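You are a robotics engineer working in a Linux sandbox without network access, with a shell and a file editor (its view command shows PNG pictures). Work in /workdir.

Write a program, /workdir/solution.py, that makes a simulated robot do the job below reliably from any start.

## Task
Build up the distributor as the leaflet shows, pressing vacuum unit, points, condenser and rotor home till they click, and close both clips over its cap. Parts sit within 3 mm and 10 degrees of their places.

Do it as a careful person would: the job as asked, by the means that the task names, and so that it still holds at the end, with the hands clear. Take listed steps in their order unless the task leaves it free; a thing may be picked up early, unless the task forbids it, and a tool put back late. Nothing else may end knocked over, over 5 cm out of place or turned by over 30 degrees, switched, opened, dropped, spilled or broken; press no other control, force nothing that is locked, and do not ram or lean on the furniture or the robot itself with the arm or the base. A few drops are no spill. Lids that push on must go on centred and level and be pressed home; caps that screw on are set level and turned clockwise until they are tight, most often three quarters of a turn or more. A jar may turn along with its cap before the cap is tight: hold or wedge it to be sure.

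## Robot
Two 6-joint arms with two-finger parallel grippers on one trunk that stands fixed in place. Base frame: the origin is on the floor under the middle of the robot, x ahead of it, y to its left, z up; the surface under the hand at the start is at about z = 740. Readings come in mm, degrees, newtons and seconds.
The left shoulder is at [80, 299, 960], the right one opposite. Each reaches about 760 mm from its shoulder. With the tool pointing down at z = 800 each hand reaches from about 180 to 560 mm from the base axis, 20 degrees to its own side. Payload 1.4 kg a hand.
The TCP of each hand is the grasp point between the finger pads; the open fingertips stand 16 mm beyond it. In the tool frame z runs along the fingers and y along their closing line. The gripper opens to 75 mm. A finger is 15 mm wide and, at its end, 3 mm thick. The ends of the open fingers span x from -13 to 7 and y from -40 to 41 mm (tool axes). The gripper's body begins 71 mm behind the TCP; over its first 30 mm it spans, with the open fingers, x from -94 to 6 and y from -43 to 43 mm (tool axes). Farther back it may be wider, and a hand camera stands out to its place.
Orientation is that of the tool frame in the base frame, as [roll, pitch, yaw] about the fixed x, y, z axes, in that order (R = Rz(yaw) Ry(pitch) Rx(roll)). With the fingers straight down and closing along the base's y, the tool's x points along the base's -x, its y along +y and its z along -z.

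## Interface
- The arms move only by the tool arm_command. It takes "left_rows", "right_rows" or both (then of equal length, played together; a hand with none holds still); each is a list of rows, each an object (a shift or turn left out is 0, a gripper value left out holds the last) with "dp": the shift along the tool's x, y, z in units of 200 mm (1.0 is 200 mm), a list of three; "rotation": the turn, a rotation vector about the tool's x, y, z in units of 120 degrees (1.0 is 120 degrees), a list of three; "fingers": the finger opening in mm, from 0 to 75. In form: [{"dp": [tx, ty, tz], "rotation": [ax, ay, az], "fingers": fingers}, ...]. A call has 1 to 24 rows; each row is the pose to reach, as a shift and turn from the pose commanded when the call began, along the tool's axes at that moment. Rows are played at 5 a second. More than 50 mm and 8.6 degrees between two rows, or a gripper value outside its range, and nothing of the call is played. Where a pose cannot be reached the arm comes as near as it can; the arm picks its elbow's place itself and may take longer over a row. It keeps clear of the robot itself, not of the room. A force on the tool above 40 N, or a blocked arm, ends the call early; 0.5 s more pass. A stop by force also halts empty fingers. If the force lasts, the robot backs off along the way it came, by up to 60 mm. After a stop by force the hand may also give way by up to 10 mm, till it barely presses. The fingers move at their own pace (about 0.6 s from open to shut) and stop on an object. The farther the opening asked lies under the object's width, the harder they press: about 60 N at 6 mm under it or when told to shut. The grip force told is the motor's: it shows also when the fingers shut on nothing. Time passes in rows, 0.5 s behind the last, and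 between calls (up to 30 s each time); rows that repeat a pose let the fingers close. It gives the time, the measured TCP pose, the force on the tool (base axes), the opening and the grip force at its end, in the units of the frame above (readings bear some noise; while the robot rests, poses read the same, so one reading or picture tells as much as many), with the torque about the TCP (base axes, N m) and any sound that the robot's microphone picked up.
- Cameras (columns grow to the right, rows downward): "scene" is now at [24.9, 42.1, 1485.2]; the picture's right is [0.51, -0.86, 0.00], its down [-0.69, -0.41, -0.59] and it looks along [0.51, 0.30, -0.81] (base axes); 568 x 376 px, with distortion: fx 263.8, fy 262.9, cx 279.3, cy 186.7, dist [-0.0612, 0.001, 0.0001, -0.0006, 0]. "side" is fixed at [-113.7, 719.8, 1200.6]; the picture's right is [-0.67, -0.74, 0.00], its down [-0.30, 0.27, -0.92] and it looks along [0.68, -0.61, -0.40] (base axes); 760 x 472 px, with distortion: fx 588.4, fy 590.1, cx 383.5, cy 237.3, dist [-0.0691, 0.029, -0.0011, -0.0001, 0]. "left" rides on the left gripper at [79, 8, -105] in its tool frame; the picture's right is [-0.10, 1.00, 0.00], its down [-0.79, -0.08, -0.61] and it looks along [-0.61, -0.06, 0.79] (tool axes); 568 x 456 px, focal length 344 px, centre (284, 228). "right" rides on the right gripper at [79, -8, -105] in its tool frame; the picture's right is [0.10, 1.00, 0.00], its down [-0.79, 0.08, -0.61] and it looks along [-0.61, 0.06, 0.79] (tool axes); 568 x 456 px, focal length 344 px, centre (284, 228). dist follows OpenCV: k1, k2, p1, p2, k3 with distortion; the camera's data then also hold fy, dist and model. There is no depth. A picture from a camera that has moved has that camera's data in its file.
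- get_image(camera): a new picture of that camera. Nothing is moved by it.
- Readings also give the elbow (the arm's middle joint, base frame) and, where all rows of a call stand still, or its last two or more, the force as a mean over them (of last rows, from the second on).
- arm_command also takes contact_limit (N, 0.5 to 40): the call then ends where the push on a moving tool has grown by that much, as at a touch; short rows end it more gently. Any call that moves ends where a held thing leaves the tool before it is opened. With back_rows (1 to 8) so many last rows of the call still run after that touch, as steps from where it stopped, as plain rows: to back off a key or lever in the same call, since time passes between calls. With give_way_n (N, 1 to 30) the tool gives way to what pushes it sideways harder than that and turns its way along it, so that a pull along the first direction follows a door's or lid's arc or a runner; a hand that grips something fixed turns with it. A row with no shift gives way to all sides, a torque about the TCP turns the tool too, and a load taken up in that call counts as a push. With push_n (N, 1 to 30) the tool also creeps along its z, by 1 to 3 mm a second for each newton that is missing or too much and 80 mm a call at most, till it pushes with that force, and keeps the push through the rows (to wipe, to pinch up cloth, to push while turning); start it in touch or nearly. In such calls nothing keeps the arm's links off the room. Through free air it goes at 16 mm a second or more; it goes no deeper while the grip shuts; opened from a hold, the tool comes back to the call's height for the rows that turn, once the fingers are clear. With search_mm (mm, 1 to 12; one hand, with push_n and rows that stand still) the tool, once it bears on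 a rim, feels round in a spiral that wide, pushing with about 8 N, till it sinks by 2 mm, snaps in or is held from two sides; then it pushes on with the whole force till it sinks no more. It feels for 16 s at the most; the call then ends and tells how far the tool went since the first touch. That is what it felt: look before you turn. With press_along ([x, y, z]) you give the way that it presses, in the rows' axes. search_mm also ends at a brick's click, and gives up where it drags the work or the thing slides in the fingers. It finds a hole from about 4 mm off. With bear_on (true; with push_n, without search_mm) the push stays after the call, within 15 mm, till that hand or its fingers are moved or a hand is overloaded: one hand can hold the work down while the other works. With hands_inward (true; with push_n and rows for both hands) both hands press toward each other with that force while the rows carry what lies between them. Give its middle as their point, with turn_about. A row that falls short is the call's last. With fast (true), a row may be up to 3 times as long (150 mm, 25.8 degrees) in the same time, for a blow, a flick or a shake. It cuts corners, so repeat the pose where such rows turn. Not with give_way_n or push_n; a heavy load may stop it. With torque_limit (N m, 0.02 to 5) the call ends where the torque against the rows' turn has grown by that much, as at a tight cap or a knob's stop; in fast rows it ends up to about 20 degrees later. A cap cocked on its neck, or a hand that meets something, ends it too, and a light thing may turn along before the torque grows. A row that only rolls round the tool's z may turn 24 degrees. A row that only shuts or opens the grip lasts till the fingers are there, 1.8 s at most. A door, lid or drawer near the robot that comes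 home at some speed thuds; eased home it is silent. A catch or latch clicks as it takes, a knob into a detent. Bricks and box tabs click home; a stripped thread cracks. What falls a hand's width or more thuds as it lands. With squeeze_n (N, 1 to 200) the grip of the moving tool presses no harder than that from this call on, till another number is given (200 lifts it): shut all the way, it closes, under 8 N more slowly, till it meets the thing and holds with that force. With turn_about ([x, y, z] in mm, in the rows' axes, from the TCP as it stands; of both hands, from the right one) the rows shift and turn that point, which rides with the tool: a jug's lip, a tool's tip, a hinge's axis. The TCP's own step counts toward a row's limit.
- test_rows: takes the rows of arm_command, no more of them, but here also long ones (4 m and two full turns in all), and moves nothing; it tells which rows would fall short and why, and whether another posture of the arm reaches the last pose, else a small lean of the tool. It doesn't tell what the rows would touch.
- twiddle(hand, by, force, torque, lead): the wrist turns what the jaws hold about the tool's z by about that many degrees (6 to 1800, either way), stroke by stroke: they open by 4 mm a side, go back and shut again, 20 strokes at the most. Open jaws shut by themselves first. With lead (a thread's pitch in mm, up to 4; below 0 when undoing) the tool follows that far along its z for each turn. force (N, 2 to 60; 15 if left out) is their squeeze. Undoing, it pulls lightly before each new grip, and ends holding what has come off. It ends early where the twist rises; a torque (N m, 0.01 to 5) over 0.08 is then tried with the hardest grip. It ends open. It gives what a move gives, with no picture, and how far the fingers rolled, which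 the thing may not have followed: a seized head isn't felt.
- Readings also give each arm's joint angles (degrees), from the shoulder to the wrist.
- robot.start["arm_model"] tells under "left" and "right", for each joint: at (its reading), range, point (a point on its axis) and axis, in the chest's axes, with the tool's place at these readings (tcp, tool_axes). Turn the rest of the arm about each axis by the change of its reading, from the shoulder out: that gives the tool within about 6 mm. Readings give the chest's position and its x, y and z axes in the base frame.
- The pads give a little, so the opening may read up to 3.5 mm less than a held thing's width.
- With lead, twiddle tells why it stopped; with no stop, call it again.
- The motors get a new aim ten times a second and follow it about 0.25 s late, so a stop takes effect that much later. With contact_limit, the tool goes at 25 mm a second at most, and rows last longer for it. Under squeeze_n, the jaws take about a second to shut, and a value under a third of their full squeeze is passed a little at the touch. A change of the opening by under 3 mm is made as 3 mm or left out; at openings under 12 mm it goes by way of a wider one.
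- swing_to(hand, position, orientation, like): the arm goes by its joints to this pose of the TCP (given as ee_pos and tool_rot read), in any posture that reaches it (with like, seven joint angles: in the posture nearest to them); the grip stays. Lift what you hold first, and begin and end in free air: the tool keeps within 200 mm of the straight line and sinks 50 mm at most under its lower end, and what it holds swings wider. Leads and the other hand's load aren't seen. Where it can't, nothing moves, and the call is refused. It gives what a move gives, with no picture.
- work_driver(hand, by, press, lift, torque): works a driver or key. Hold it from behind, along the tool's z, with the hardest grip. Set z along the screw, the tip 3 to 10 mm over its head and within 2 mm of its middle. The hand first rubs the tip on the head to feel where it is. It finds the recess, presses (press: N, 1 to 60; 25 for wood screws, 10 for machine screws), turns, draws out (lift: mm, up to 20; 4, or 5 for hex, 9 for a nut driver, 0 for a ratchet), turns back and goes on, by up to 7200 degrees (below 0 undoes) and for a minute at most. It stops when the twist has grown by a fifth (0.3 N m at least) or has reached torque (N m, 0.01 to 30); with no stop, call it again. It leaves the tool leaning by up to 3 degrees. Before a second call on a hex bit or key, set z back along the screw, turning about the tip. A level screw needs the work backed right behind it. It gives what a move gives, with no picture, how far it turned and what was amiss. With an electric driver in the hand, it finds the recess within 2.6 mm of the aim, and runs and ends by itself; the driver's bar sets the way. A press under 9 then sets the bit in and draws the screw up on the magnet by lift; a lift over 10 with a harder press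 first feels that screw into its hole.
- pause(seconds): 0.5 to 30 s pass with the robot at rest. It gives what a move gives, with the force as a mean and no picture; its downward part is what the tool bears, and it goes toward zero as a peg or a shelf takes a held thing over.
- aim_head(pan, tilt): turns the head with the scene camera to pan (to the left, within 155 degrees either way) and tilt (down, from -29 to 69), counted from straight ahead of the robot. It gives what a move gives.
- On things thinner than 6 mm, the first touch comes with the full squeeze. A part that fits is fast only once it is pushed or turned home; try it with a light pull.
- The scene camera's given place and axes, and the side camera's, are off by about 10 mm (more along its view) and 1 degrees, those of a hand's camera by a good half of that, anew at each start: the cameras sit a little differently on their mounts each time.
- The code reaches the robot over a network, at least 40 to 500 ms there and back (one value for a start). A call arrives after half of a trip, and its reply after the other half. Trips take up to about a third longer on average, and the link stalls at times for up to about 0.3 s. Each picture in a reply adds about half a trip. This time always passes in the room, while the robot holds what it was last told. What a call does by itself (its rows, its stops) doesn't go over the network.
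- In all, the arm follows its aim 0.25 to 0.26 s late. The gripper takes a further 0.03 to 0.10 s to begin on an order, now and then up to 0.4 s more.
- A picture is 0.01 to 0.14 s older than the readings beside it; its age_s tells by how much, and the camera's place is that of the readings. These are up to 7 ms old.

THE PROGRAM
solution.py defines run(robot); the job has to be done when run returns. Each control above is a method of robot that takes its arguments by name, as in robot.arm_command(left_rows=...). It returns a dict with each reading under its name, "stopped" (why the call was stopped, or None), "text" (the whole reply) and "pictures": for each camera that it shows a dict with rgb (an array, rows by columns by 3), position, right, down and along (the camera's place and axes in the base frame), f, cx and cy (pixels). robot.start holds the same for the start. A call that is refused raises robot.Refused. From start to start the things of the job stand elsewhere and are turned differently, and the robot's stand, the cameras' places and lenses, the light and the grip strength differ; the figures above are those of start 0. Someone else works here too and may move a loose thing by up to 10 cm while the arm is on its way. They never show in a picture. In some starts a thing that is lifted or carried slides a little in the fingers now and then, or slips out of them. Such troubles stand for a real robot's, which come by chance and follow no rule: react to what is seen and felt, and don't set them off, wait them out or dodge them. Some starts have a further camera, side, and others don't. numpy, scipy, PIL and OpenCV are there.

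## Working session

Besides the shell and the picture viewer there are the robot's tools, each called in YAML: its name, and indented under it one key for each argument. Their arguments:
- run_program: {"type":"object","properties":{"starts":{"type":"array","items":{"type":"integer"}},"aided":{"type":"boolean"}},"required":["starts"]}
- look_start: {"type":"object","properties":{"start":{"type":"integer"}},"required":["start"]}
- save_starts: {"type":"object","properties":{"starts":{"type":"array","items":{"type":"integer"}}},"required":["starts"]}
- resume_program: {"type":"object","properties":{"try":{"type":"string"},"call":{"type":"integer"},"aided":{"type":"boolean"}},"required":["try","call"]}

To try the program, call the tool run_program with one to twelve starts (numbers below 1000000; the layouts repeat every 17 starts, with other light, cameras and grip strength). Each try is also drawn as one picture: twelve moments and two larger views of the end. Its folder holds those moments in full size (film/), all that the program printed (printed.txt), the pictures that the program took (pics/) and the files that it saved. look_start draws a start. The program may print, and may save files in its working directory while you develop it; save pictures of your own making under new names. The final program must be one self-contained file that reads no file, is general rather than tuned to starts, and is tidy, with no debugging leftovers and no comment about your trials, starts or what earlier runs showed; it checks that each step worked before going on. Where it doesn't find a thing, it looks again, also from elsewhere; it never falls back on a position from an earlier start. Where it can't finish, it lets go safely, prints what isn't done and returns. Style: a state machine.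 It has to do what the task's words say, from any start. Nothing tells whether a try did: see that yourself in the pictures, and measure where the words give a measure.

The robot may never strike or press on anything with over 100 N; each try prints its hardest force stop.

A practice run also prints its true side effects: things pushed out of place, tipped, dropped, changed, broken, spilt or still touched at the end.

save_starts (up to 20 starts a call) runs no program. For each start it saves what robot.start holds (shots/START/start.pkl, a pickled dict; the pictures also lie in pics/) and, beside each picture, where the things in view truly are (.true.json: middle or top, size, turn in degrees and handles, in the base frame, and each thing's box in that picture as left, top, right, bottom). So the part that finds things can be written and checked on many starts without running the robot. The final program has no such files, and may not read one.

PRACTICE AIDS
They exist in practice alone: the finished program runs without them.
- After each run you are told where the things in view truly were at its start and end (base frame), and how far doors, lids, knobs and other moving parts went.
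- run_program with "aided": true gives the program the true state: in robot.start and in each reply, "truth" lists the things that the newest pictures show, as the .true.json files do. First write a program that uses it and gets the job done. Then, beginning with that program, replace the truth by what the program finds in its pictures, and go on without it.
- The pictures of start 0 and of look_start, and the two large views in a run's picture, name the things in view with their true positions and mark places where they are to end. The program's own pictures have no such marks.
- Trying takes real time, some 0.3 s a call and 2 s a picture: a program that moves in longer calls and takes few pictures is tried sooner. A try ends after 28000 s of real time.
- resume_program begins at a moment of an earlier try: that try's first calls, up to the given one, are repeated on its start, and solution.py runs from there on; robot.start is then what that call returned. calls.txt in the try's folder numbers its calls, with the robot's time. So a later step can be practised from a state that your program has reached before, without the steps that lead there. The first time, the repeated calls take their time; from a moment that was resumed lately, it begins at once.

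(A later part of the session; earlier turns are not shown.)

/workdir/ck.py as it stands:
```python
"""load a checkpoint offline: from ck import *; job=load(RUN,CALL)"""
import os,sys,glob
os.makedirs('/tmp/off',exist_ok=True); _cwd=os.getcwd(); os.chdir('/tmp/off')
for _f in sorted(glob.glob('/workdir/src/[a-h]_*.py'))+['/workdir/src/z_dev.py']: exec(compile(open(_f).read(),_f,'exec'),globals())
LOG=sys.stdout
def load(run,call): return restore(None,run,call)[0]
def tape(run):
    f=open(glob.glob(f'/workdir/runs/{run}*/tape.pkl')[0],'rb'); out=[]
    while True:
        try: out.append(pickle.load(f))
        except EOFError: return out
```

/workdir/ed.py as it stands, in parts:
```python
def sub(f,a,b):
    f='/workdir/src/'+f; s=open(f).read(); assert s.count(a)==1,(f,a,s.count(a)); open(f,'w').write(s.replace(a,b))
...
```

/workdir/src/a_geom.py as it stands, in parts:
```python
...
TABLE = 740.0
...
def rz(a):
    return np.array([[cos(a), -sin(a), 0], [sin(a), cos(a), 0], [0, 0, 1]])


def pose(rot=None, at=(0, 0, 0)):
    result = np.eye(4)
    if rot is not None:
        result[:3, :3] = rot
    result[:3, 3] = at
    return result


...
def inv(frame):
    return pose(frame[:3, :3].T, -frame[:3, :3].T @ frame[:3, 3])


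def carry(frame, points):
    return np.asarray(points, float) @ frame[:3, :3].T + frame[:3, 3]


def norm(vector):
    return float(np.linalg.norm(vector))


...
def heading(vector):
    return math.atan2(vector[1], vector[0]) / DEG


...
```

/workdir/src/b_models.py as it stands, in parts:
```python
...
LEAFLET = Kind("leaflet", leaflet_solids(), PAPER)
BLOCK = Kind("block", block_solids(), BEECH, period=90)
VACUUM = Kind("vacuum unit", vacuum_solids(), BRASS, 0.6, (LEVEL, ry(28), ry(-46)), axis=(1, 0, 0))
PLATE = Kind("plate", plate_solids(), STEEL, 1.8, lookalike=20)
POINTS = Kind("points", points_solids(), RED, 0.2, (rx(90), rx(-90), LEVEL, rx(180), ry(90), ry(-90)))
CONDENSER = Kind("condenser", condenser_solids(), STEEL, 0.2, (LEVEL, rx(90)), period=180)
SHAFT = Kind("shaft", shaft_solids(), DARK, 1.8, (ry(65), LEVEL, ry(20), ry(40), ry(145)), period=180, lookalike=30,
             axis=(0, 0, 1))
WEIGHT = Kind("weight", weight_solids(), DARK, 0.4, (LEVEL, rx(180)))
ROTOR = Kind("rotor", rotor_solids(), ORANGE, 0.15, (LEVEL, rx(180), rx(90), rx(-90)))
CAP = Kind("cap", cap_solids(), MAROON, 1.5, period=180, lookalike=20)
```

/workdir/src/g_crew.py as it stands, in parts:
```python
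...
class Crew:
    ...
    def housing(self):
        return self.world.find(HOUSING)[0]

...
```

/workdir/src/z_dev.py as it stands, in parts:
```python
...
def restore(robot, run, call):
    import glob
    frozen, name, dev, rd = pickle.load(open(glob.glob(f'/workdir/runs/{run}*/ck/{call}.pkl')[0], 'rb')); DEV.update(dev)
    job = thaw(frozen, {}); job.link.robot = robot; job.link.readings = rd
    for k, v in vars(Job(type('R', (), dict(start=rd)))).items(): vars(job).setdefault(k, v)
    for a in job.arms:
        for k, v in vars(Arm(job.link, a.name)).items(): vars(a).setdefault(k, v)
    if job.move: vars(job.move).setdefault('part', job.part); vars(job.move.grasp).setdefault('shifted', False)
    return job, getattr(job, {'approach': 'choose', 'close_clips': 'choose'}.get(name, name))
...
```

```bash
cd /workdir && cat src/h_job.py
```

```text
# ----------------------------------------------------------------------------------------------
# The job as a state machine: each state does one step, checks it and returns the next state
# ----------------------------------------------------------------------------------------------

HOVER = 55
PATIENCE = 24
PRESSES = (10, 15, 20, 25, 30, 34)
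GRIP_SPREAD = np.array([1.0, 0.7, 1.0, 2.0, 4.0, 3.0])
ASIDES = [0.55 * math.sqrt(max(k - 1, 0)) * np.array([cos(137 * k), sin(137 * k)]) for k in range(14)]


class Job(Crew):
    def __init__(self, robot):
        super().__init__(robot)
        self.step, self.seated, self.open_clips = 0, [], [1, -1]
        self.part = self.move = self.way_out = self.last_place = None
        self.tries, self.clicks, self.shunned, self.unhemmed = 0, 0, [], []

    # ---- what is where

    @property
    def seat(self):
        return SEATS[self.step]

    @property
    def loose(self):
        return [thing for thing in self.world.things if thing.kind in GRASPS and thing not in self.seated]

    def others(self, *parts):
        return [thing for thing in self.world.things if thing not in parts]

    def base_frame(self, seat):
        """Where a seat's base is, or will be."""
        placed = [thing.frame for thing in [self.housing] + self.seated if thing.kind is seat.base]
        return placed[0] if placed else self.housing.frame @ [s for s in SEATS if s.kind is seat.base][-1].frames[0]

    def track_assembly(self, view):
        for thing in [self.housing] + [thing for thing in self.seated if thing.kind in (PLATE, SHAFT)]:
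            self.world.track(view, thing)

    def free_spots(self, part):
        """Some places on the bare bench where a part could be laid down."""
        radius = part.kind.mesh.radius
        places = carry(self.housing.frame, [(x, y, 0) for x in range(-170, 60, 25) for y in range(-380, 381, 25)
                                            if math.hypot(x, y) > 140 + radius])
        places = np.array([place for place in places if place[0] > 270
                           and points_gap(self.others(part), place[None] + 15 * UP, 200) > radius + 35])
        handy = [(360, 0), (400, 150), (400, -150), (400, 300), (400, -300), part.middle[:2]]
        return np.unique([places[np.linalg.norm(places[:, :2] - near, axis=1).argmin()] for near in handy], axis=0)

    # ---- planning

    def planner(self, part, others):
        seat = next(seat for seat in SEATS[self.step:] if seat.kind is part.kind)
        shunned = [(arm, tool) for kind, arm, tool in self.shunned if kind is part.kind]
        return Planner(self.arms, others, part, seat, self.base_frame(seat), shunned)

    def best_move(self, parts, leave_out=()):
        """The best move that brings one of these parts to its seat or nearer to it."""
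        moves = []
        for part in parts:
            planner = self.planner(part, self.others(part, *leave_out))
            moves.append(planner.plan(self.free_spots(part)))
        return min(filter(None, moves), key=lambda move: move.cost + 4 * (not move.final), default=None)

    def rescue(self):
        """The move that takes a later part from where the assembly would come to hem it in."""
        for part in self.loose:
            turn = next(index for index, seat in enumerate(SEATS) if seat.kind is part.kind)
            if turn > self.step and part not in self.unhemmed:
                ahead = SEATS[self.step:turn]
                then = [thing for thing in self.others(part) if thing.kind not in [seat.kind for seat in ahead]]
                then += [Thing(seat.kind, self.base_frame(seat) @ seat.frames[0]) for seat in ahead]
                later = min(self.planner(part, then).picks().values(), default=math.inf)
                if later < 5:
                    self.unhemmed.append(part)
                    continue
                planner = self.planner(part, self.others(part))
                picks = planner.picks()
                if min(picks.values(), default=math.inf) < later - 1.5:
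                    return planner.relay(picks, self.free_spots(part))
        return None

    def unblock(self, parts):
        """The move of a loose part that is in the way of these."""
        def nearness(thing):
            return min(norm(thing.middle - other.middle) for other in parts + [self.housing]) - thing.kind.mesh.radius

        near = sorted((thing for thing in self.loose if thing not in parts), key=nearness)
        count = next((count for count in range(1, len(near) + 1) if self.best_move(parts, near[:count])), 0)
        for blocker in reversed(near[:count]):
            planner = self.planner(blocker, self.others(blocker))
            move = planner.relay(planner.picks(), self.free_spots(blocker))
            if move:
                return move
        return None

    # ---- states: finding and choosing

    def start(self):
        self.survey()
        return self.choose

    def choose(self):
        """Plans the next move."""
        self.tries += 1
        if self.tries > PATIENCE:
            return self.give_up
        if self.step == len(SEATS):
            return self.close_clip if self.open_clips else self.finish
        due = [part for part in self.loose if part.kind is self.seat.kind]
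        if not due:
            return self.seek
        self.move = self.rescue() or self.best_move(due) or self.unblock(due)
        if self.move is None:
            self.last_place = due[0].middle
            self.world.things.remove(due[0])
            raise Setback(f"no way was found to seat the {self.seat.kind.name}")
        self.part = self.move.part
        return self.approach

    def seek(self):
        """Searches the bench for the part that is due, first round where it was last."""
        kind, region = self.seat.kind, self.bench()
        near = 0 if self.last_place is None else np.linalg.norm((GRID - self.last_place)[..., :2], axis=2)
        for view in self.sweep(region * (1 + 30 * np.exp(-(near / 110) ** 2)), 14):
            self.study(view, [kind], region, anyhow=True)
            if any(part.kind is kind for part in self.loose):
                return self.choose
        self.tries += 6
        raise Setback(f"the {kind.name} was not found")

    # ---- states: taking a part

    def grasp_pose(self, height):
        return shift(0, 0, height) @ self.part.frame @ self.move.grasp.tool

    def approach(self):
        """Hovers over the part and makes sure that it still lies as planned."""
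        arm, old = self.move.arm, self.part
        self.travel(arm, raised(arm, self.grasp_pose(0), HOVER), self.move.grasp.opening)
        view, planned = self.look(arm), carry(old.frame, old.kind.mesh.points)
        if norm(old.middle - self.housing.middle) < 170:
            self.track_assembly(view)
        self.last_place, self.part = old.middle, self.world.find_again(view, old)
        if self.part is None:
            raise Setback(f"the {old.kind.name} is no longer where it was")
        moved = np.linalg.norm(carry(self.part.frame, old.kind.mesh.points) - planned, axis=1).max()
        return self.grip if moved < 7 else self.choose

    def grip(self):
        """Goes down round the part, closes the fingers and lifts it."""
        arm, part = self.move.arm, self.part
        self.way_out = self.grasp_pose(25)
        arm.glide(self.grasp_pose(18), 4)
        if not self.world.track(self.look(arm), part):
            raise Setback(f"the {part.kind.name} is not between the fingers")
        arm.glide(self.grasp_pose(5), 2.5)
        arm.settle(self.grasp_pose(0), 0.9)
        self.close_on(inv(arm.tool) @ part.frame)
        self.world.things.remove(part)
        if not (self.move.final and self.seat.turned_in):
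            sunk = part.kind is SHAFT and part.frame[2, 2] > 0.95
            arm.glide(shift(0, 0, 48 if sunk else 12) @ arm.tool, 2.5, free=False)
            self.rise(arm, 30)
        self.way_out = None
        self.sight(with_assembly=False)
        return self.convey

    def close_on(self, held):
        """Shuts the fingers on the part, which lies at this frame in the tool's axes."""
        arm, grasp, kind = self.move.arm, self.move.grasp, self.part.kind
        arm.set_fingers(0)
        if not grasp.width - 5 < arm.opening < grasp.width + 4:
            raise Setback(f"the fingers did not close on the {kind.name} as they should")
        held = shift(0, -carry(held, grasp.middle)[1], 0) @ held
        arm.load = Thing(kind, held, doubt_about(held, carry(held, grasp.middle), GRIP_SPREAD))
        if kind in (PLATE, SHAFT, ROTOR, CAP):
            arm.load.doubt[5, 5] += 8 ** 2

    def sight(self, with_assembly=True):
        """Measures the load and what it is to go into."""
        view = self.look(self.move.arm)
        if not self.world.track_load(view):
            raise Setback(f"the {self.part.kind.name} is not seen in the fingers")
        if with_assembly:
            self.track_assembly(view)

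    def convey(self):
        """Plans again with the grasp as it turned out."""
        arm, planned = self.move.arm, self.move
        grasp = Grasp(inv(arm.load.frame), planned.grasp.middle, planned.grasp.width, planned.grasp.play,
                      firm=planned.grasp.firm)
        planner, held = self.planner(self.part, self.world.things), {(arm, grasp): 0}
        move = planner.seatings(held, least_room=-0.8).get((arm, grasp)) if planned.final else None
        self.move = (move or planner.relay(held, self.free_spots(self.part))
                     or Move(0, self.part, arm, grasp, self.part.frame, False))
        return self.line_up if self.move.final else self.set_down

    def set_down(self):
        """Lays the part on the bench."""
        arm, kind, goal = self.move.arm, self.part.kind, self.move.goal
        self.travel(arm, raised(arm, goal @ inv(arm.load.frame), 25))
        self.world.track_load(self.look(arm))
        arm.glide(shift(0, 0, 4) @ goal @ inv(arm.load.frame), 3)
        arm.glide(shift(0, 0, -1) @ goal @ inv(arm.load.frame), free=False)
        self.let_go(kind.lying_near(goal), resting_doubt(kind, goal, 6, 10))
        return self.choose

    def let_go(self, frame, doubt):
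        arm = self.move.arm
        arm.set_fingers(self.move.grasp.opening)
        self.part, arm.load, self.way_out = Thing(self.part.kind, frame, doubt), None, None
        self.world.things.append(self.part)
        arm.glide(shift(0, 0, 18) @ arm.tool, 3, free=False)

    # ---- states: seating a part

    @property
    def way(self):
        return self.base_frame(self.seat)[:3, :3] @ self.seat.way

    def place_near(self, frame):
        """Of the places that the seat allows, the one nearest to a frame."""
        return min((self.base_frame(self.seat) @ place for place in self.seat.frames),
                   key=lambda place: norm(step_between(place, frame)))

    @property
    def goal(self):
        return self.place_near(self.move.goal)

    def across(self, amounts):
        """A vector at right angles to the way in."""
        first = unit(np.cross(self.way, (0, 1, 0) if self.seat.way[2] else UP))
        return amounts[0] * first + amounts[1] * np.cross(self.way, first)

    def seat_pose(self, out, aside=(0, 0), twist=0):
        """The tool's pose with the part so far out of its seat, aside, and twisted about the way in."""
        part = self.goal @ pose(rotmat(self.seat.way * twist))
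        return shift(*(self.across(aside) - self.way * out)) @ part @ inv(self.move.arm.load.frame)

    def offset(self, aside=(0, 0)):
        """How far the load is out of its seat, and how far off the line that leads there."""
        arm = self.move.arm
        miss = ((arm.tool - self.seat_pose(0, aside)) @ arm.load.frame)[:3, 3]
        return -miss @ self.way, norm(np.cross(miss, self.way))

    def line_up(self):
        """Brings the part before the mouth of its seat."""
        arm, seat, self.clicks = self.move.arm, self.seat, self.link.clicks
        if not seat.turned_in:
            gap = next((gap for gap in (24, 20, 16)
                        if joint_room(arm.joints_for(self.seat_pose(seat.mouth + gap))) > 1), 12)
            self.travel(arm, arm.reach(self.seat_pose(seat.mouth + gap)))
            self.way_out = self.seat_pose(seat.mouth + 12)
            self.sight()
        arm.glide(self.seat_pose(seat.mouth + 8), 3)
        self.sight()
        return self.insert

    def push(self, out, *forces):
        """Presses the load along its way with one force after the other, so far out of its seat."""
        arm = self.move.arm
        arm.bear(arm.reach(self.seat_pose(out)), [force * self.way for force in forces], self.goal[:3, 3])

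    def wiggle(self, out, force, twist, aside=(0, 0)):
        """Presses the load lightly and twists it to and fro."""
        arm = self.move.arm
        path = [arm.reach(self.seat_pose(out, aside, twist * sin(angle))) for angle in range(0, 361, 24)]
        arm.follow(path, arm.strain(force * self.way, self.goal[:3, 3]), free=False)

    def creep_up(self, aside):
        """Comes close to the mouth in short steps that correct the load's place across the way."""
        arm, mouth = self.move.arm, self.seat.mouth
        for gap in (4.5, 2.5, 2, 1.5, 1.5):
            arm.glide(self.seat_pose(mouth + gap, aside), 1)
            out, off = self.offset(aside)
            if gap < 3 and off < 0.5 or out < mouth + 0.5 and off < 1:
                break

    def insert(self):
        """Slides the part in, and tries again, more and more aside, while it stays on the rim."""
        arm, seat = self.move.arm, self.seat
        for aside in ASIDES:
            self.creep_up(aside)
            arm.glide(self.seat_pose(seat.inside - 2, aside), 0.9, free=False)
            self.wiggle(seat.inside - 2, 2 * (not seat.let_go), 10 if seat.turned_in else 3, aside)
            self.sight()
            if self.offset()[0] < seat.inside:
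                arm.glide(self.seat_pose(seat.let_go), 2, free=False)
                return self.press if seat.clicks else self.bed_in
            self.push(self.offset()[0], 0)
            arm.glide(self.seat_pose(seat.mouth + 8), 2.5)
        raise Setback(f"the {seat.kind.name} does not go in")

    def bed_in(self):
        """Works a part that does not click down into its seat and sets its turn right."""
        arm = self.move.arm
        if not self.seat.let_go:
            self.wiggle(0, 4, 3)
            self.sight()
            if abs(step_between(self.goal, arm.tool @ arm.load.frame)[5]) > 2:
                arm.glide(self.seat_pose(0), 1, free=False)
        return self.release

    @property
    def clicked(self):
        return self.link.clicks > self.clicks

    def press(self):
        """Presses the part home, harder and harder till it clicks."""
        self.wiggle(0, 4, 3)
        for force in PRESSES:
            if not self.clicked:
                self.push(0, force, force, force, 4)
        return self.release if self.clicked else self.shift_grip

    def shift_grip(self):
        """Lets the part right itself in its seat and takes it again, farther from the rim."""
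        arm, grasp = self.move.arm, self.move.grasp
        self.tries += 2
        if grasp.shifted:
            raise Setback(f"the {self.part.kind.name} does not click")
        grasp.shifted = True
        self.push(self.offset()[0] + 0.5, 0)
        arm.set_fingers(grasp.opening)
        arm.glide(shift(*(-3.5 * self.way)) @ arm.tool)
        self.close_on(inv(arm.tool) @ shift(*(-1.5 * self.way)) @ self.goal)
        self.sight()
        return self.press

    def release(self):
        """Takes the strain off the arm and lets go of the part in its seat."""
        arm = self.move.arm
        self.push(self.offset()[0] + 0.5, 0)
        self.let_go(self.goal, doubt_about(self.goal, self.goal[:3, 3], [1.5, 1.5, 3, 2, 2, 6]))
        self.rise(arm, 35)
        return self.check

    def sits(self):
        """Whether the part that was let go is within the seat's tolerance."""
        frame, middle = self.part.frame, self.part.kind.mesh.middle
        place = self.place_near(frame)
        errors = norm(carry(frame - place, middle)), norm(step_between(place, frame)[3:])
        return all(np.less(errors, self.seat.tolerance))

    def check(self):
        """Makes sure that the part has clicked, or else that it is seen to sit in its place."""
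        part, view = self.part, self.look(self.move.arm)
        if not (self.seat.clicks and self.clicked):
            for distance in (160, 200, 240, None):
                if view:
                    self.track_assembly(view)
                if view and self.world.track(view, part) and self.sits() or distance is None:
                    break
                view = self.look_at(part.middle, distance + 2 * part.kind.mesh.radius)
            if part not in self.world.marks:
                self.last_place = part.middle
                self.world.things.remove(part)
                raise Setback(f"the {part.kind.name} is not seen in its seat")
            if not self.sits():
                raise Setback(f"the {part.kind.name} does not sit right")
        self.step, self.tries, self.shunned = self.step + 1, 0, []
        if self.step < len(SEATS) and self.seat.turned_in:
            if not self.sits():
                return self.choose
            self.step += 1
        if part.kind is SHAFT and part.frame[:3, 0] @ self.housing.frame[:3, 0] < 0:
            self.world.turn_round(part)
        self.seated.append(part)
        return self.choose

    # ---- states: the clips and the end

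    def clip_way(self, side, lean, roll):
        """Tool poses that bring the shut fingertips under a clip's tab and lift it up to the cap."""
        hinge = clip_frame(self.housing.frame, side, 0)
        rot = hinge[:3, :3] @ rx(-lean) @ rz(roll + 90 - 90 * side) @ DOWN
        arc = [(62, 100), (42, 108)] + [(35 + angle / 18, angle) for angle in range(98, 0, -8)]
        return [pose(rot, carry(hinge, (0, r * sin(a), r * cos(a)))) @ shift(-2.5, 0, -16) for r, a in arc]

    def plan_clip(self, side):
        """The arm that closes a clip best, and its lean and roll."""
        options = []
        others = [thing for thing in self.others(*self.seated) if thing.kind is not CLIP]
        for arm, lean, roll in itertools.product(self.arms, (55, 45), range(-60, 61, 20)):
            path = [arm.joints_for(tool) for tool in self.clip_way(side, lean, roll)]
            if min(map(joint_room, path)) > 5:
                room = min(arm_gap(others, arm, joints, 0) for joints in path[:-3:3])
                options.append((abs(roll) / 20 - lean / 10 + max(0, 12 - room), arm, lean, roll))
        if not options:
            raise Setback("a clip is out of reach")
        return min(options, key=lambda option: option[0])[1:]

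    def close_clip(self):
        """Lifts a clip with the fingertips and presses it over the cap till it clicks."""
        side, self.move, self.clicks = self.open_clips[0], None, self.link.clicks
        arm, lean, roll = self.plan_clip(side)
        self.travel(arm, arm.reach(self.clip_way(side, lean, roll)[0]), 0)
        self.track_assembly(self.look(arm))
        way, inward = self.clip_way(side, lean, roll), -side * self.housing.frame[:3, 1]
        self.way_out = shift(*(-50 * inward)) @ way[-1]
        arm.glide(way[1], 3)
        arm.follow([arm.reach(tool) for tool in way[2:]], free=False)
        for force in (5, *PRESSES):
            if not self.clicked:
                arm.bear(arm.reach(way[-1]), [force * inward] * 3 + [2 * inward], carry(way[-1], (2.5, 0, 16)))
        if not self.clicked:
            raise Setback("a clip does not click")
        self.open_clips.pop(0)
        self.back_out(arm)
        return self.choose

    def finish(self):
        self.park()
        print("The distributor is built up and both clips are closed.")

    # ---- states: after a setback

    def after(self, setback):
        print(f"Setback: {setback}")
        self.tries += 1
        return self.recover if self.tries < PATIENCE + 6 else self.give_up

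    def back_out(self, arm):
        way_out, self.way_out = self.way_out, None
        if way_out is not None:
            arm.glide(way_out, 3, free=False)

    def recover(self):
        """Backs out of where the arm was stopped, and has what it still holds laid down."""
        arm, move = self.working, self.move
        if self.floor:
            return self.start
        if move and arm is move.arm:
            self.shunned.append((move.part.kind, arm, move.grasp.tool))
            if arm.load:
                arm.set_fingers(0)
            if arm.load and arm.opening < move.grasp.width - 5:
                self.last_place, arm.load = carry(arm.tool, arm.load.middle), None
            if arm.load is None:
                arm.set_fingers(move.grasp.opening)
            elif move.final and (self.seat.turned_in or self.way_out is not None and self.clicked):
                return self.release
        if arm:
            self.back_out(arm)
        if arm and arm.load:
            move.final = False
            return self.convey
        return self.choose

    def give_up(self):
        """Lets go, clears the hands and tells what is left to do."""
        left = [seat.kind.name for seat in SEATS[self.step:] if not seat.turned_in or seat is self.seat]
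        print("Not done:", ", ".join(left + ["clip"] * len(self.open_clips)))
        with contextlib.suppress(Setback):
            if self.working and self.working.load:
                self.working.load = None
                self.working.set_fingers(self.move.grasp.opening)
            self.park()


def run(robot):
    job = Job(robot)
    state = job.start
    while state:
        try:
            state = state()
        except Setback as setback:
            state = job.after(setback)
```

```bash
cd /workdir && ls runs | tail -20; ls runs/035_start1; ls shots; cat ed.py; python3 - <<'E'
import json,glob
for f in sorted(glob.glob('shots/0/pics/*.true.json'))[:1]:
    for t in json.load(open(f))['things']: print({k:v for k,v in t.items() if k!='box'})
E
```

```text
032_start4
033_start4
034_start4
035_start0
035_start1
035_start2
035_start3
035_start5
035_start6
035_start7
035_start8
036_start10
036_start11
036_start12
036_start13
036_start14
036_start15
036_start16
036_start4
036_start9
calls.txt
ck
film
film.png
fits
fits.pkl
log.txt
pics
printed.txt
solution.py
tape.pkl
0
1
10
11
12
13
14
15
16
2
3
4
5
6
7
8
9
def sub(f,a,b):
    f='/workdir/src/'+f; s=open(f).read(); assert s.count(a)==1,(f,a,s.count(a)); open(f,'w').write(s.replace(a,b))
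def between(f,a,b,new):
    f='/workdir/src/'+f; s=open(f).read(); assert s.count(a)==1,(a,s.count(a)); i=s.index(a); j=s.index(b,i+1) if b else len(s); open(f,'w').write(s[:i]+new+s[j:])
{'name': 'breaker plate', 'centre': [429.0, 418.0, 749.0], 'size': [82.0, 74.0, 18.0], 'yaw': 0.0, 'tilt': 0, 'foot_top_z': [740.0, 758.0]}
{'name': 'distributor shaft', 'centre': [379.0, 137.0, 762.0], 'size': [70.0, 70.0, 94.0], 'yaw': 63.0, 'tilt': 65, 'foot_top_z': [710.0, 815.0]}
{'name': 'advance weight', 'centre': [577.0, 300.0, 744.0], 'size': [32.0, 37.0, 9.0], 'yaw': -10.0, 'tilt': 0, 'foot_top_z': [740.0, 749.0]}
{'name': 'advance weight', 'centre': [571.0, 90.0, 744.0], 'size': [32.0, 37.0, 9.0], 'yaw': -10.0, 'tilt': 0, 'foot_top_z': [740.0, 749.0]}
{'name': 'distributor cap', 'centre': [418.0, -71.0, 790.0], 'size': [106.0, 99.0, 100.0], 'yaw': -145.0, 'tilt': 0, 'foot_top_z': [740.0, 840.0]}
{'name': 'vacuum unit', 'centre': [373.0, 313.0, 763.0], 'size': [45.0, 45.0, 63.0], 'yaw': -110.0, 'tilt': 90, 'foot_top_z': [740.0, 785.0]}
{'name': 'breaker points', 'centre': [519.0, 464.0, 747.0], 'size': [14.0, 28.0, 17.0], 'yaw': 4.0, 'tilt': 90, 'foot_top_z': [740.0, 754.0]}
{'name': 'condenser', 'centre': [306.0, 320.0, 748.0], 'size': [16.0, 24.0, 17.0], 'yaw': 35.0, 'tilt': 0, 'foot_top_z': [740.0, 757.0]}
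{'name': 'rotor', 'centre': [441.0, 41.0, 749.0], 'size': [42.0, 24.0, 18.0], 'yaw': 94.0, 'tilt': 0, 'foot_top_z': [740.0, 758.0]}
{'name': 'left spring clip', 'centre': [513.0, 256.0, 812.0], 'moves': 'turns', 'axis': [-1.0, 0.0, 0.0], 'pivot': [513.0, 231.0, 806.0], 'now': 75.0, 'shut_open': [0.0, 75.0]}
{'name': 'right spring clip', 'centre': [513.0, 94.0, 812.0], 'moves': 'turns', 'axis': [1.0, 0.0, 0.0], 'pivot': [513.0, 119.0, 806.0], 'now': 75.0, 'shut_open': [0.0, 75.0]}
```

```bash
cd /workdir && python3 - <<'E'
from ed import *
sub('z_dev.py',"glob.glob(f'/workdir/runs/{run}*/ck/{call}.pkl')[0]","(glob.glob(f'/workdir/runs/{run}/ck/{call}.pkl') or glob.glob(f'/workdir/runs/{run}*/ck/{call}.pkl'))[0]")
E
cat > maps.py <<'E'
from ck import *
import json
os.chdir('/workdir')
KN={'advance weight':WEIGHT,'breaker plate':PLATE,'breaker points':POINTS,'condenser':CONDENSER,'distributor cap':CAP,'distributor shaft':SHAFT,'rotor':ROTOR,'vacuum unit':VACUUM}
def layout(s):
    th={}
    for f in glob.glob(f'shots/{s}/pics/*.true.json'):
        for t in json.load(open(f))['things']: th[t['name'],tuple(t['centre'])]=t
    return list(th.values())
def survey_of(s):
    d=glob.glob(f'runs/03[56]_start{s}')[0]; call=os.listdir(d+'/ck'); call=max(int(c[:-4]) for c in call)
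    return load(d[5:],call)
if __name__=='__main__':
  for s in range(17):
    job=survey_of(s); L=layout(s)
    l=[np.array(t['pivot']) for t in L if t['name']=='left spring clip'][0]; r=[np.array(t['pivot']) for t in L if t['name']=='right spring clip'][0]
    H=pose(rz(heading(l-r)-90),(*((l+r)/2)[:2],TABLE)); A=H@inv(job.housing.frame); out=[]
    for t in job.world.things:
        loc=carry(inv(job.housing.frame),t.middle)
        if t.kind in KN.values():
            c=[x for x in L if KN.get(x['name']) is t.kind]
            e=min([norm((carry(A,t.middle)-x['centre'])[:2]) for x in c],default=-1)
            out.append(f"{t.kind.name[:4]}({loc[0]:.0f},{loc[1]:.0f}){e:.0f}")
        elif t.kind is BLOCK: out.append(f"blk({loc[0]:.0f},{loc[1]:.0f})")
        elif t.kind is LEAFLET:
            loc=inv(job.housing.frame)@t.frame; lf=[x for x in L if 'leaflet' in x['name']]
            out.append(f"leaf({loc[0,3]:.0f},{loc[1,3]:.0f},{heading(loc[:,0]):.0f})"+''.join(f"[{carry(inv(H),x['centre'])[:2].round()}]" for x in lf[:1]))
    print(s,'H err',(job.housing.frame-H)[:2,3].round(),round(heading(A[:,0]),1),' '.join(out))
E
python3 maps.py
```

```text
0 H err [10.  5.] -0.6 cap(-95,-248)2 roto(-72,-135)1 weig(63,124)2 vacu(-142,140)3 poin(6,289)0 blk(90,-150) weig(58,-86)1 plat(-86,244)2 cond(-209,147)3 shaf(-135,-37)1 leaf(182,-50,-7)
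1 H err [6. 2.] -0.1 shaf(-79,-147)2 roto(-143,-39)2 poin(-86,-9)0 weig(31,-110)1 plat(105,31)1 vacu(-195,142)4 weig(85,219)1 cap(-69,-366)2 blk(89,-150) cond(-49,174)3 leaf(206,-55,4)
2 H err [-3.  4.] -0.6 cap(-61,-324)1 shaf(-102,-203)1 vacu(-130,114)2 roto(-146,-43)1 poin(102,51)0 weig(-85,-4)0 blk(90,-149) weig(14,-152)1 plat(-68,249)2 cond(78,141)2 leaf(150,60,-2)
3 H err [-10.  -2.] 0.3 plat(-159,-65)0 shaf(34,-183)0 weig(106,-13)0 weig(-63,-35)1 vacu(-159,170)3 poin(78,257)1 blk(90,-150) cond(111,182)2 cap(-71,-304)3 roto(62,-358)2 leaf(190,-30,3)[[256. -37.]]
4 H err [ 4. -3.] 0.1 shaf(-108,-104)1 roto(-121,28)1 poin(-45,261)1 weig(-58,-253)2 cap(187,-343)2 plat(-208,36)1 weig(-81,-326)2 blk(90,-150) vacu(-68,166)1 cond(58,99)1 leaf(142,15,7)[[219.  23.]]
5 H err [15.  2.] -0.1 cap(99,-296)1 plat(-61,-153)1 shaf(-11,156)0 blk(90,-150) poin(-95,69)1 weig(-203,-126)2 roto(106,-55)1 weig(-48,-275)0 vacu(-166,140)2 cond(-106,284)6 leaf(182,90,-9)
6 H err [-1.  8.] -0.9 cap(12,-184)1 shaf(-121,-138)1 vacu(-19,123)2 poin(-78,56)1 weig(-112,-249)2 weig(-130,-169)2 plat(-164,26)1 roto(84,54)1 cond(-104,122)3 leaf(182,-45,-3)
7 H err [9. 0.] -0.1 plat(-134,1)1 shaf(-19,-157)1 vacu(-115,130)1 roto(97,-79)0 weig(-197,-97)2 weig(-102,-287)2 cond(82,129)0 blk(90,-150) poin(-4,319)1 cap(148,-340)2 leaf(178,65,3)
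8 H err [-8. -2.] -0.0 cap(-75,-337)2 roto(111,-225)3 blk(88,-148) weig(-176,-166)3 weig(109,-67)4 plat(69,168)1 vacu(-132,64)2 poin(-86,172)1 shaf(-45,-154)1 cond(13,393)1 leaf(194,-10,-1)[[264.   0.]]
9 H err [ 4. -2.] 0.2 cap(-135,-97)2 blk(84,-144) weig(-173,-236)3 plat(104,-50)1 poin(130,64)1 roto(-2,-345)3 weig(-225,-5)2 vacu(-190,66)4 shaf(-17,139)2 cond(-101,87)1 leaf(214,-75,8)
10 H err [-8.  0.] -0.3 cap(89,-333)1 shaf(-56,-210)1 blk(89,-150) weig(4,114)1 weig(-99,9)1 vacu(-174,120)2 roto(-173,54)1 poin(61,251)1 cond(14,181)2 plat(43,369)4 leaf(202,90,0)
11 H err [ 8. -1.] -0.1 plat(-117,-73)1 vacu(-113,26)1 roto(-150,-174)1 weig(-29,-200)1 weig(-173,-258)2 poin(2,269)0 cap(25,-327)0 shaf(58,-88)1 cond(-73,132)0 blk(89,-151) leaf(182,30,7)
12 H err [ 7. -4.] 0.3 poin(131,-7)2 weig(-108,-129)1 cap(61,-267)0 shaf(-136,27)2 roto(86,-24)1 weig(-127,-217)2 blk(90,-150) plat(-145,297)2 vacu(-112,177)4 cond(139,272)4 leaf(194,-15,0)[[259.  10.]]
13 H err [5. 4.] -0.6 cap(-138,-43)1 plat(80,247)2 shaf(-56,-196)1 vacu(-130,94)2 weig(80,79)1 roto(-18,-369)2 poin(68,-78)1 weig(56,-287)1 blk(90,-150) cond(-84,314)0 leaf(174,0,2)[[264.   0.]]
14 H err [-1. -8.] 0.9 vacu(-152,83)1 roto(11,100)1 poin(-224,125)1 blk(90,-150) weig(-72,-279)1 plat(-25,267)1 shaf(-136,-145)1 cap(58,-243)3 cond(-58,137)1 weig(180,-392)6 leaf(178,20,-2)
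15 H err [-8.  2.] 0.3 cap(45,-328)1 shaf(-112,-76)2 roto(55,-224)4 weig(-24,-132)2 weig(-183,-210)1 poin(55,106)4 vacu(-136,53)3 blk(89,-150) cond(-61,244)2 plat(-109,374)14 leaf(162,70,6)
16 H err [-1.  2.] -0.2 shaf(-50,-164)0 roto(-182,-80)0 weig(-102,-72)1 weig(-170,-217)2 plat(89,344)1 vacu(-140,190)2 blk(90,-150) cap(44,-324)1 poin(-54,367)2 cond(-152,266)1 leaf(166,-25,3)
```

```bash
cd /workdir && grep -l -i "block" runs/*/log.txt | head -20; grep -h -i -B3 "TEXT.*block" runs/0[23]*/log.txt | cut -c1-260 | head -60
```

```text
runs/013_start12/log.txt
runs/014_start4/log.txt
runs/015_start4/log.txt
runs/016_start4/log.txt
runs/017_start4/log.txt
runs/035_start0/log.txt
runs/035_start1/log.txt
runs/035_start2/log.txt
runs/035_start3/log.txt
runs/035_start5/log.txt
runs/035_start7/log.txt
runs/035_start8/log.txt
runs/036_start10/log.txt
runs/036_start11/log.txt
runs/036_start12/log.txt
runs/036_start13/log.txt
runs/036_start14/log.txt
runs/036_start15/log.txt
runs/036_start16/log.txt
runs/036_start4/log.txt
```

```bash
cd /workdir && grep -h "push\|TEXT\|STATE" runs/03[0-4]*/log.txt | sed -e 's/  */ /g' | cut -c1-150 | grep -B2 "TEXT" | head -70
```

```text
[178 t418 p53] push 10 miss [-0.53 0.92 1.15] F [-2.4 0.7 4.8] clicks 1
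[179 t422 p53] push 15 miss [-0.57 0.59 1.06] F [-3.5 2.5 4.2] clicks 1
[180 t426 p53] TEXT None snap [] []
--
[214 t489 p62] STATE press 
[217 t498 p62] push 10 miss [0.15 0.33 0.43] F [-1.6 1.2 5.1] clicks 2
[218 t501 p62] TEXT None snap [] []
--
[385 t862 p101] push 10 miss [-0.35 -0.64 1.29] F [ 1. -0.1 8.1] clicks 3
[386 t866 p101] push 15 miss [-0.45 -0.56 1.06] F [-0.4 0.2 7.5] clicks 3
[387 t870 p101] TEXT None snap [] []
--
[441 t979 p116] push 10 [-0.81 2.84 -0.59] [-0.6 11.2 -1.38]
[443 t982 p117] push 15 [-1.44 1.48 -0.21] [-1.23 17.08 -0.36]
[445 t984 p118] TEXT None click [] []
--
[460 t1013 p124] push 5 [-0.73 -2.88 -1.8 ] [-1.16 -6.38 -0.32]
[462 t1015 p125] push 10 [-1.04 -1.4 -1.06] [-1.65 -9.52 -1.99]
[464 t1017 p126] TEXT None click [] []
```

```bash
cd /workdir && grep -h -B4 "TEXT.*ocked\|TEXT .*force\|SETBACK" runs/0[123]*/log.txt | sed -e 's/  */ /g' | cut -c1-230 | head -50; grep -l "locked" runs/*/calls.txt runs/*/printed.txt | head; ls exp
```

```text
[117 t286 p41] STATE press 
[118 t289 p41] push 6 miss [-2.74 0.22 0.77] F [-7. -1.2 1.8] clicks 0
[119 t291 p41] push 10 miss [-1.43 0.04 1.26] F [-10. -1.3 -1.2] clicks 0
[120 t293 p41] push 14 miss [-0.17 0.05 1.66] F [-14.9 0.5 -1.6] clicks 0
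[121 t296 p41] TEXT stopped in row 8 (left hand): the arm was blocked; the commanded pose is now the measured one ['heard: snap', 'stops so far: 1', 'stopped in row 8 (left hand): the arm was blocked; the commanded pose is now the
--
[119 t291 p41] push 10 miss [-1.55 0.15 1.33] F [-9.2 -0.5 0.2] clicks 0
[119 t291 p41] [ -2.11 -1.5 -2.04 -11.97 7.11 -0.55]
[120 t292 p41] push 12 miss [-0.57 0.11 1.53] F [-13.3 -0.4 -0.3] clicks 0
[120 t292 p41] [ -2.44 -1.73 -2.36 -13.97 8.3 -0.28]
[121 t295 p41] TEXT stopped in row 5 (left hand): the arm was blocked; the commanded pose is now the measured one ['stops so far: 1', 'stopped in row 5 (left hand): the arm was blocked; the commanded pose is now the measured one']
--
[119 t293 p41] 14 [396.9, 31.6, 792.5] [178.7, 22.3, 179.1] [-7.3, -0.8, 0.3] [-0.04, -0.12, 0.08]
[120 t296 p41] TEXT None ['heard: snap']
[120 t296 p41] 18 [398.0, 31.1, 792.1] [178.9, 22.6, 179.7] [-8.4, 0.5, -0.4] [-0.08, -0.19, 0.14]
[121 t300 p41] 24 [398.0, 31.0, 792.1] [179.0, 22.7, 179.8] [-7.8, 1.0, -1.3] [-0.04, -0.23, 0.15]
[122 t302 p41] TEXT stopped in row 9 (left hand): the arm was blocked; the commanded pose is now the measured one ['stops so far: 1', 'stopped in row 9 (left hand): the arm was blocked; the commanded pose is now the measured one']
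--
[123 t306 p41] push 6 miss [-1.97 0.1 0.31] F [-8.1 2.5 2.2] clicks 0
[124 t307 p41] ('n', 10) [399.2, 31.0, 792.0] [179.3, 22.4, -179.8] [-13.0, 2.4, 2.5] [-0.08, 0.11, 0.02]
[125 t309 p41] ('n', 14) [400.3, 30.4, 792.2] [179.2, 22.3, -179.7] [-19.3, 3.6, 1.4] [-0.54, -0.2, 0.0]
[126 t310 p41] ('n', 18) [401.7, 30.5, 792.4] [179.3, 22.5, -179.4] [-22.4, 4.1, 2.7] [-0.5, -0.11, 0.01]
[127 t313 p41] TEXT stopped in row 5 (left hand): the arm was blocked; the commanded pose is now the measured one ['stops so far: 2', 'stopped in row 5 (left hand): the arm was blocked; the commanded pose is now the measured one']
runs/015_start4/printed.txt
runs/017_start4/printed.txt
cur.py
e1.py
e10.py
e2.py
e3.py
e4.py
e5.py
e6.py
e7.py
e8.py
e9.py
survey.py
```

```bash
cd /workdir && ls runs | head -40 | tr '\n' ' '; for r in 018 019 020 021 022; do echo == $r; grep -h "push\|TEXT\|('" runs/${r}_*/log.txt | sed -e 's/  */ /g' | cut -c1-170 | head -14; done; cat exp/e7.py | head -40
```

```text
002_start1 003_start0 004_start12 005_start12 006_start12 007_start12 008_start12 009_start12 009_start13 009_start2 009_start4 010_start13 010_start2 010_start4 011_start12 012_start12 013_start12 014_start4 015_start4 016_start4 017_start4 018_start4 019_start4 020_start4 021_start4 022_start4 023_start4 024_start4 025_start4 026_start4 027_start4 028_start4 029_start4 030_start4 031_start4 032_start4 033_start4 034_start4 035_start0 035_start1 == 018
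[72 t183 p27] push 4 miss [-1.31 0.35 0.22] F [-5.8 -0.3 -0.8] clicks 0
[73 t187 p27] push 10.0 miss [-1.31 0.05 0.61] F [-4.7 -0.5 -0.9] clicks 0
[74 t191 p27] push 14.0 miss [-1.29 0.07 1.13] F [-4. -0.9 -0.8] clicks 0
[75 t195 p27] TEXT None snap
[75 t195 p27] push 18.0 miss [0.1 0.16 0.75] F [-4. -0.9 -2.5] clicks 1
[76 t197 p27] push 0 miss [-1.65 0.28 0.16] F [ 1.4 -1.4 0.1] clicks 1
== 019
== 020
== 021
[109 t263 p35] push 4 miss [-1.51 0.02 -2.05] F [-3.6 -1.6 2.2] clicks 1
[110 t264 p35] push 0 miss [-0.97 0.94 -0.2 ] F [-0.7 -0.4 -1.1] clicks 1
== 022
[242 t548 p71] push 4 miss [-1.41 -0.17 2.53] F [ 1.8 -0.4 8.3] clicks 1
[243 t551 p71] push 10.0 miss [-1.42 -0.38 2.52] F [ 2.8 -1.5 7.9] clicks 1
[244 t554 p71] push 14.0 miss [-1.17 0.05 2.3 ] F [-0.6 0. 6.2] clicks 1
[245 t558 p71] push 18.0 miss [-0.93 0.84 2.14] F [-2.5 1.2 6.2] clicks 1
[246 t562 p71] push 22.0 miss [-0.85 0.75 2.38] F [-0.3 0. 7.8] clicks 1
[247 t566 p71] push 26.0 miss [-1.37 0.48 2.68] F [ 1.1 -0.3 8.7] clicks 1
[248 t567 p71] push 0 miss [-0.99 0.51 3.62] F [-1.9 1.3 0.3] clicks 1
[341 t755 p97] push 4 miss [-0.05 1.08 0.75] F [-4.4 2. 4.2] clicks 1
[342 t758 p97] TEXT None snap [] []
[342 t758 p97] push 10.0 miss [-0.96 0.39 0.1 ] F [ 3.3 -1. 7. ] clicks 2
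[343 t760 p97] push 0 miss [0.24 0.88 1.02] F [ 2.7 -1.7 0.8] clicks 2
def run(robot):
    np.set_printoptions(precision=2,suppress=True,linewidth=170); rng=np.random.default_rng(1)
    link=Link(robot); a=Arm(link,'left'); f=open('out.txt','w')
    for xy,yaw in(((470,200),-20),((380,230),70)):
        T0=pose(rz(yaw)@DOWN,(*xy,870)); a.swing(a.reach(shift(0,0,50)@T0)); E=[]
        for k in range(6):
            T=T0@step_pose(rng.normal(0,1,6)*[3,3,1,.5,.5,.5]); e=[]; err=lambda G:e.append(a.tool[:3,3]-G[:3,3])
            a.glide(shift(0,0,25)@T,5); a.glide(shift(0,0,10)@T); err(shift(0,0,10)@T)
            T=T@shift(*rng.normal(0,1,2),0); a.glide(shift(0,0,4)@T,1); err(shift(0,0,4)@T)
            T=T@shift(*rng.normal(0,.5,2),0)
            for i in range(2): a.trim(shift(0,0,4)@T,shift(0,0,20),[.1,.1,.8,.5,.5,.5]); err(shift(0,0,4)@T)
            a.glide(T,.7); err(T); E.append(e); print(np.ravel(e),a.lead.ravel(),file=f)
        print(np.sqrt(np.mean(np.square(E),0)).ravel(),a.lead.ravel())
```

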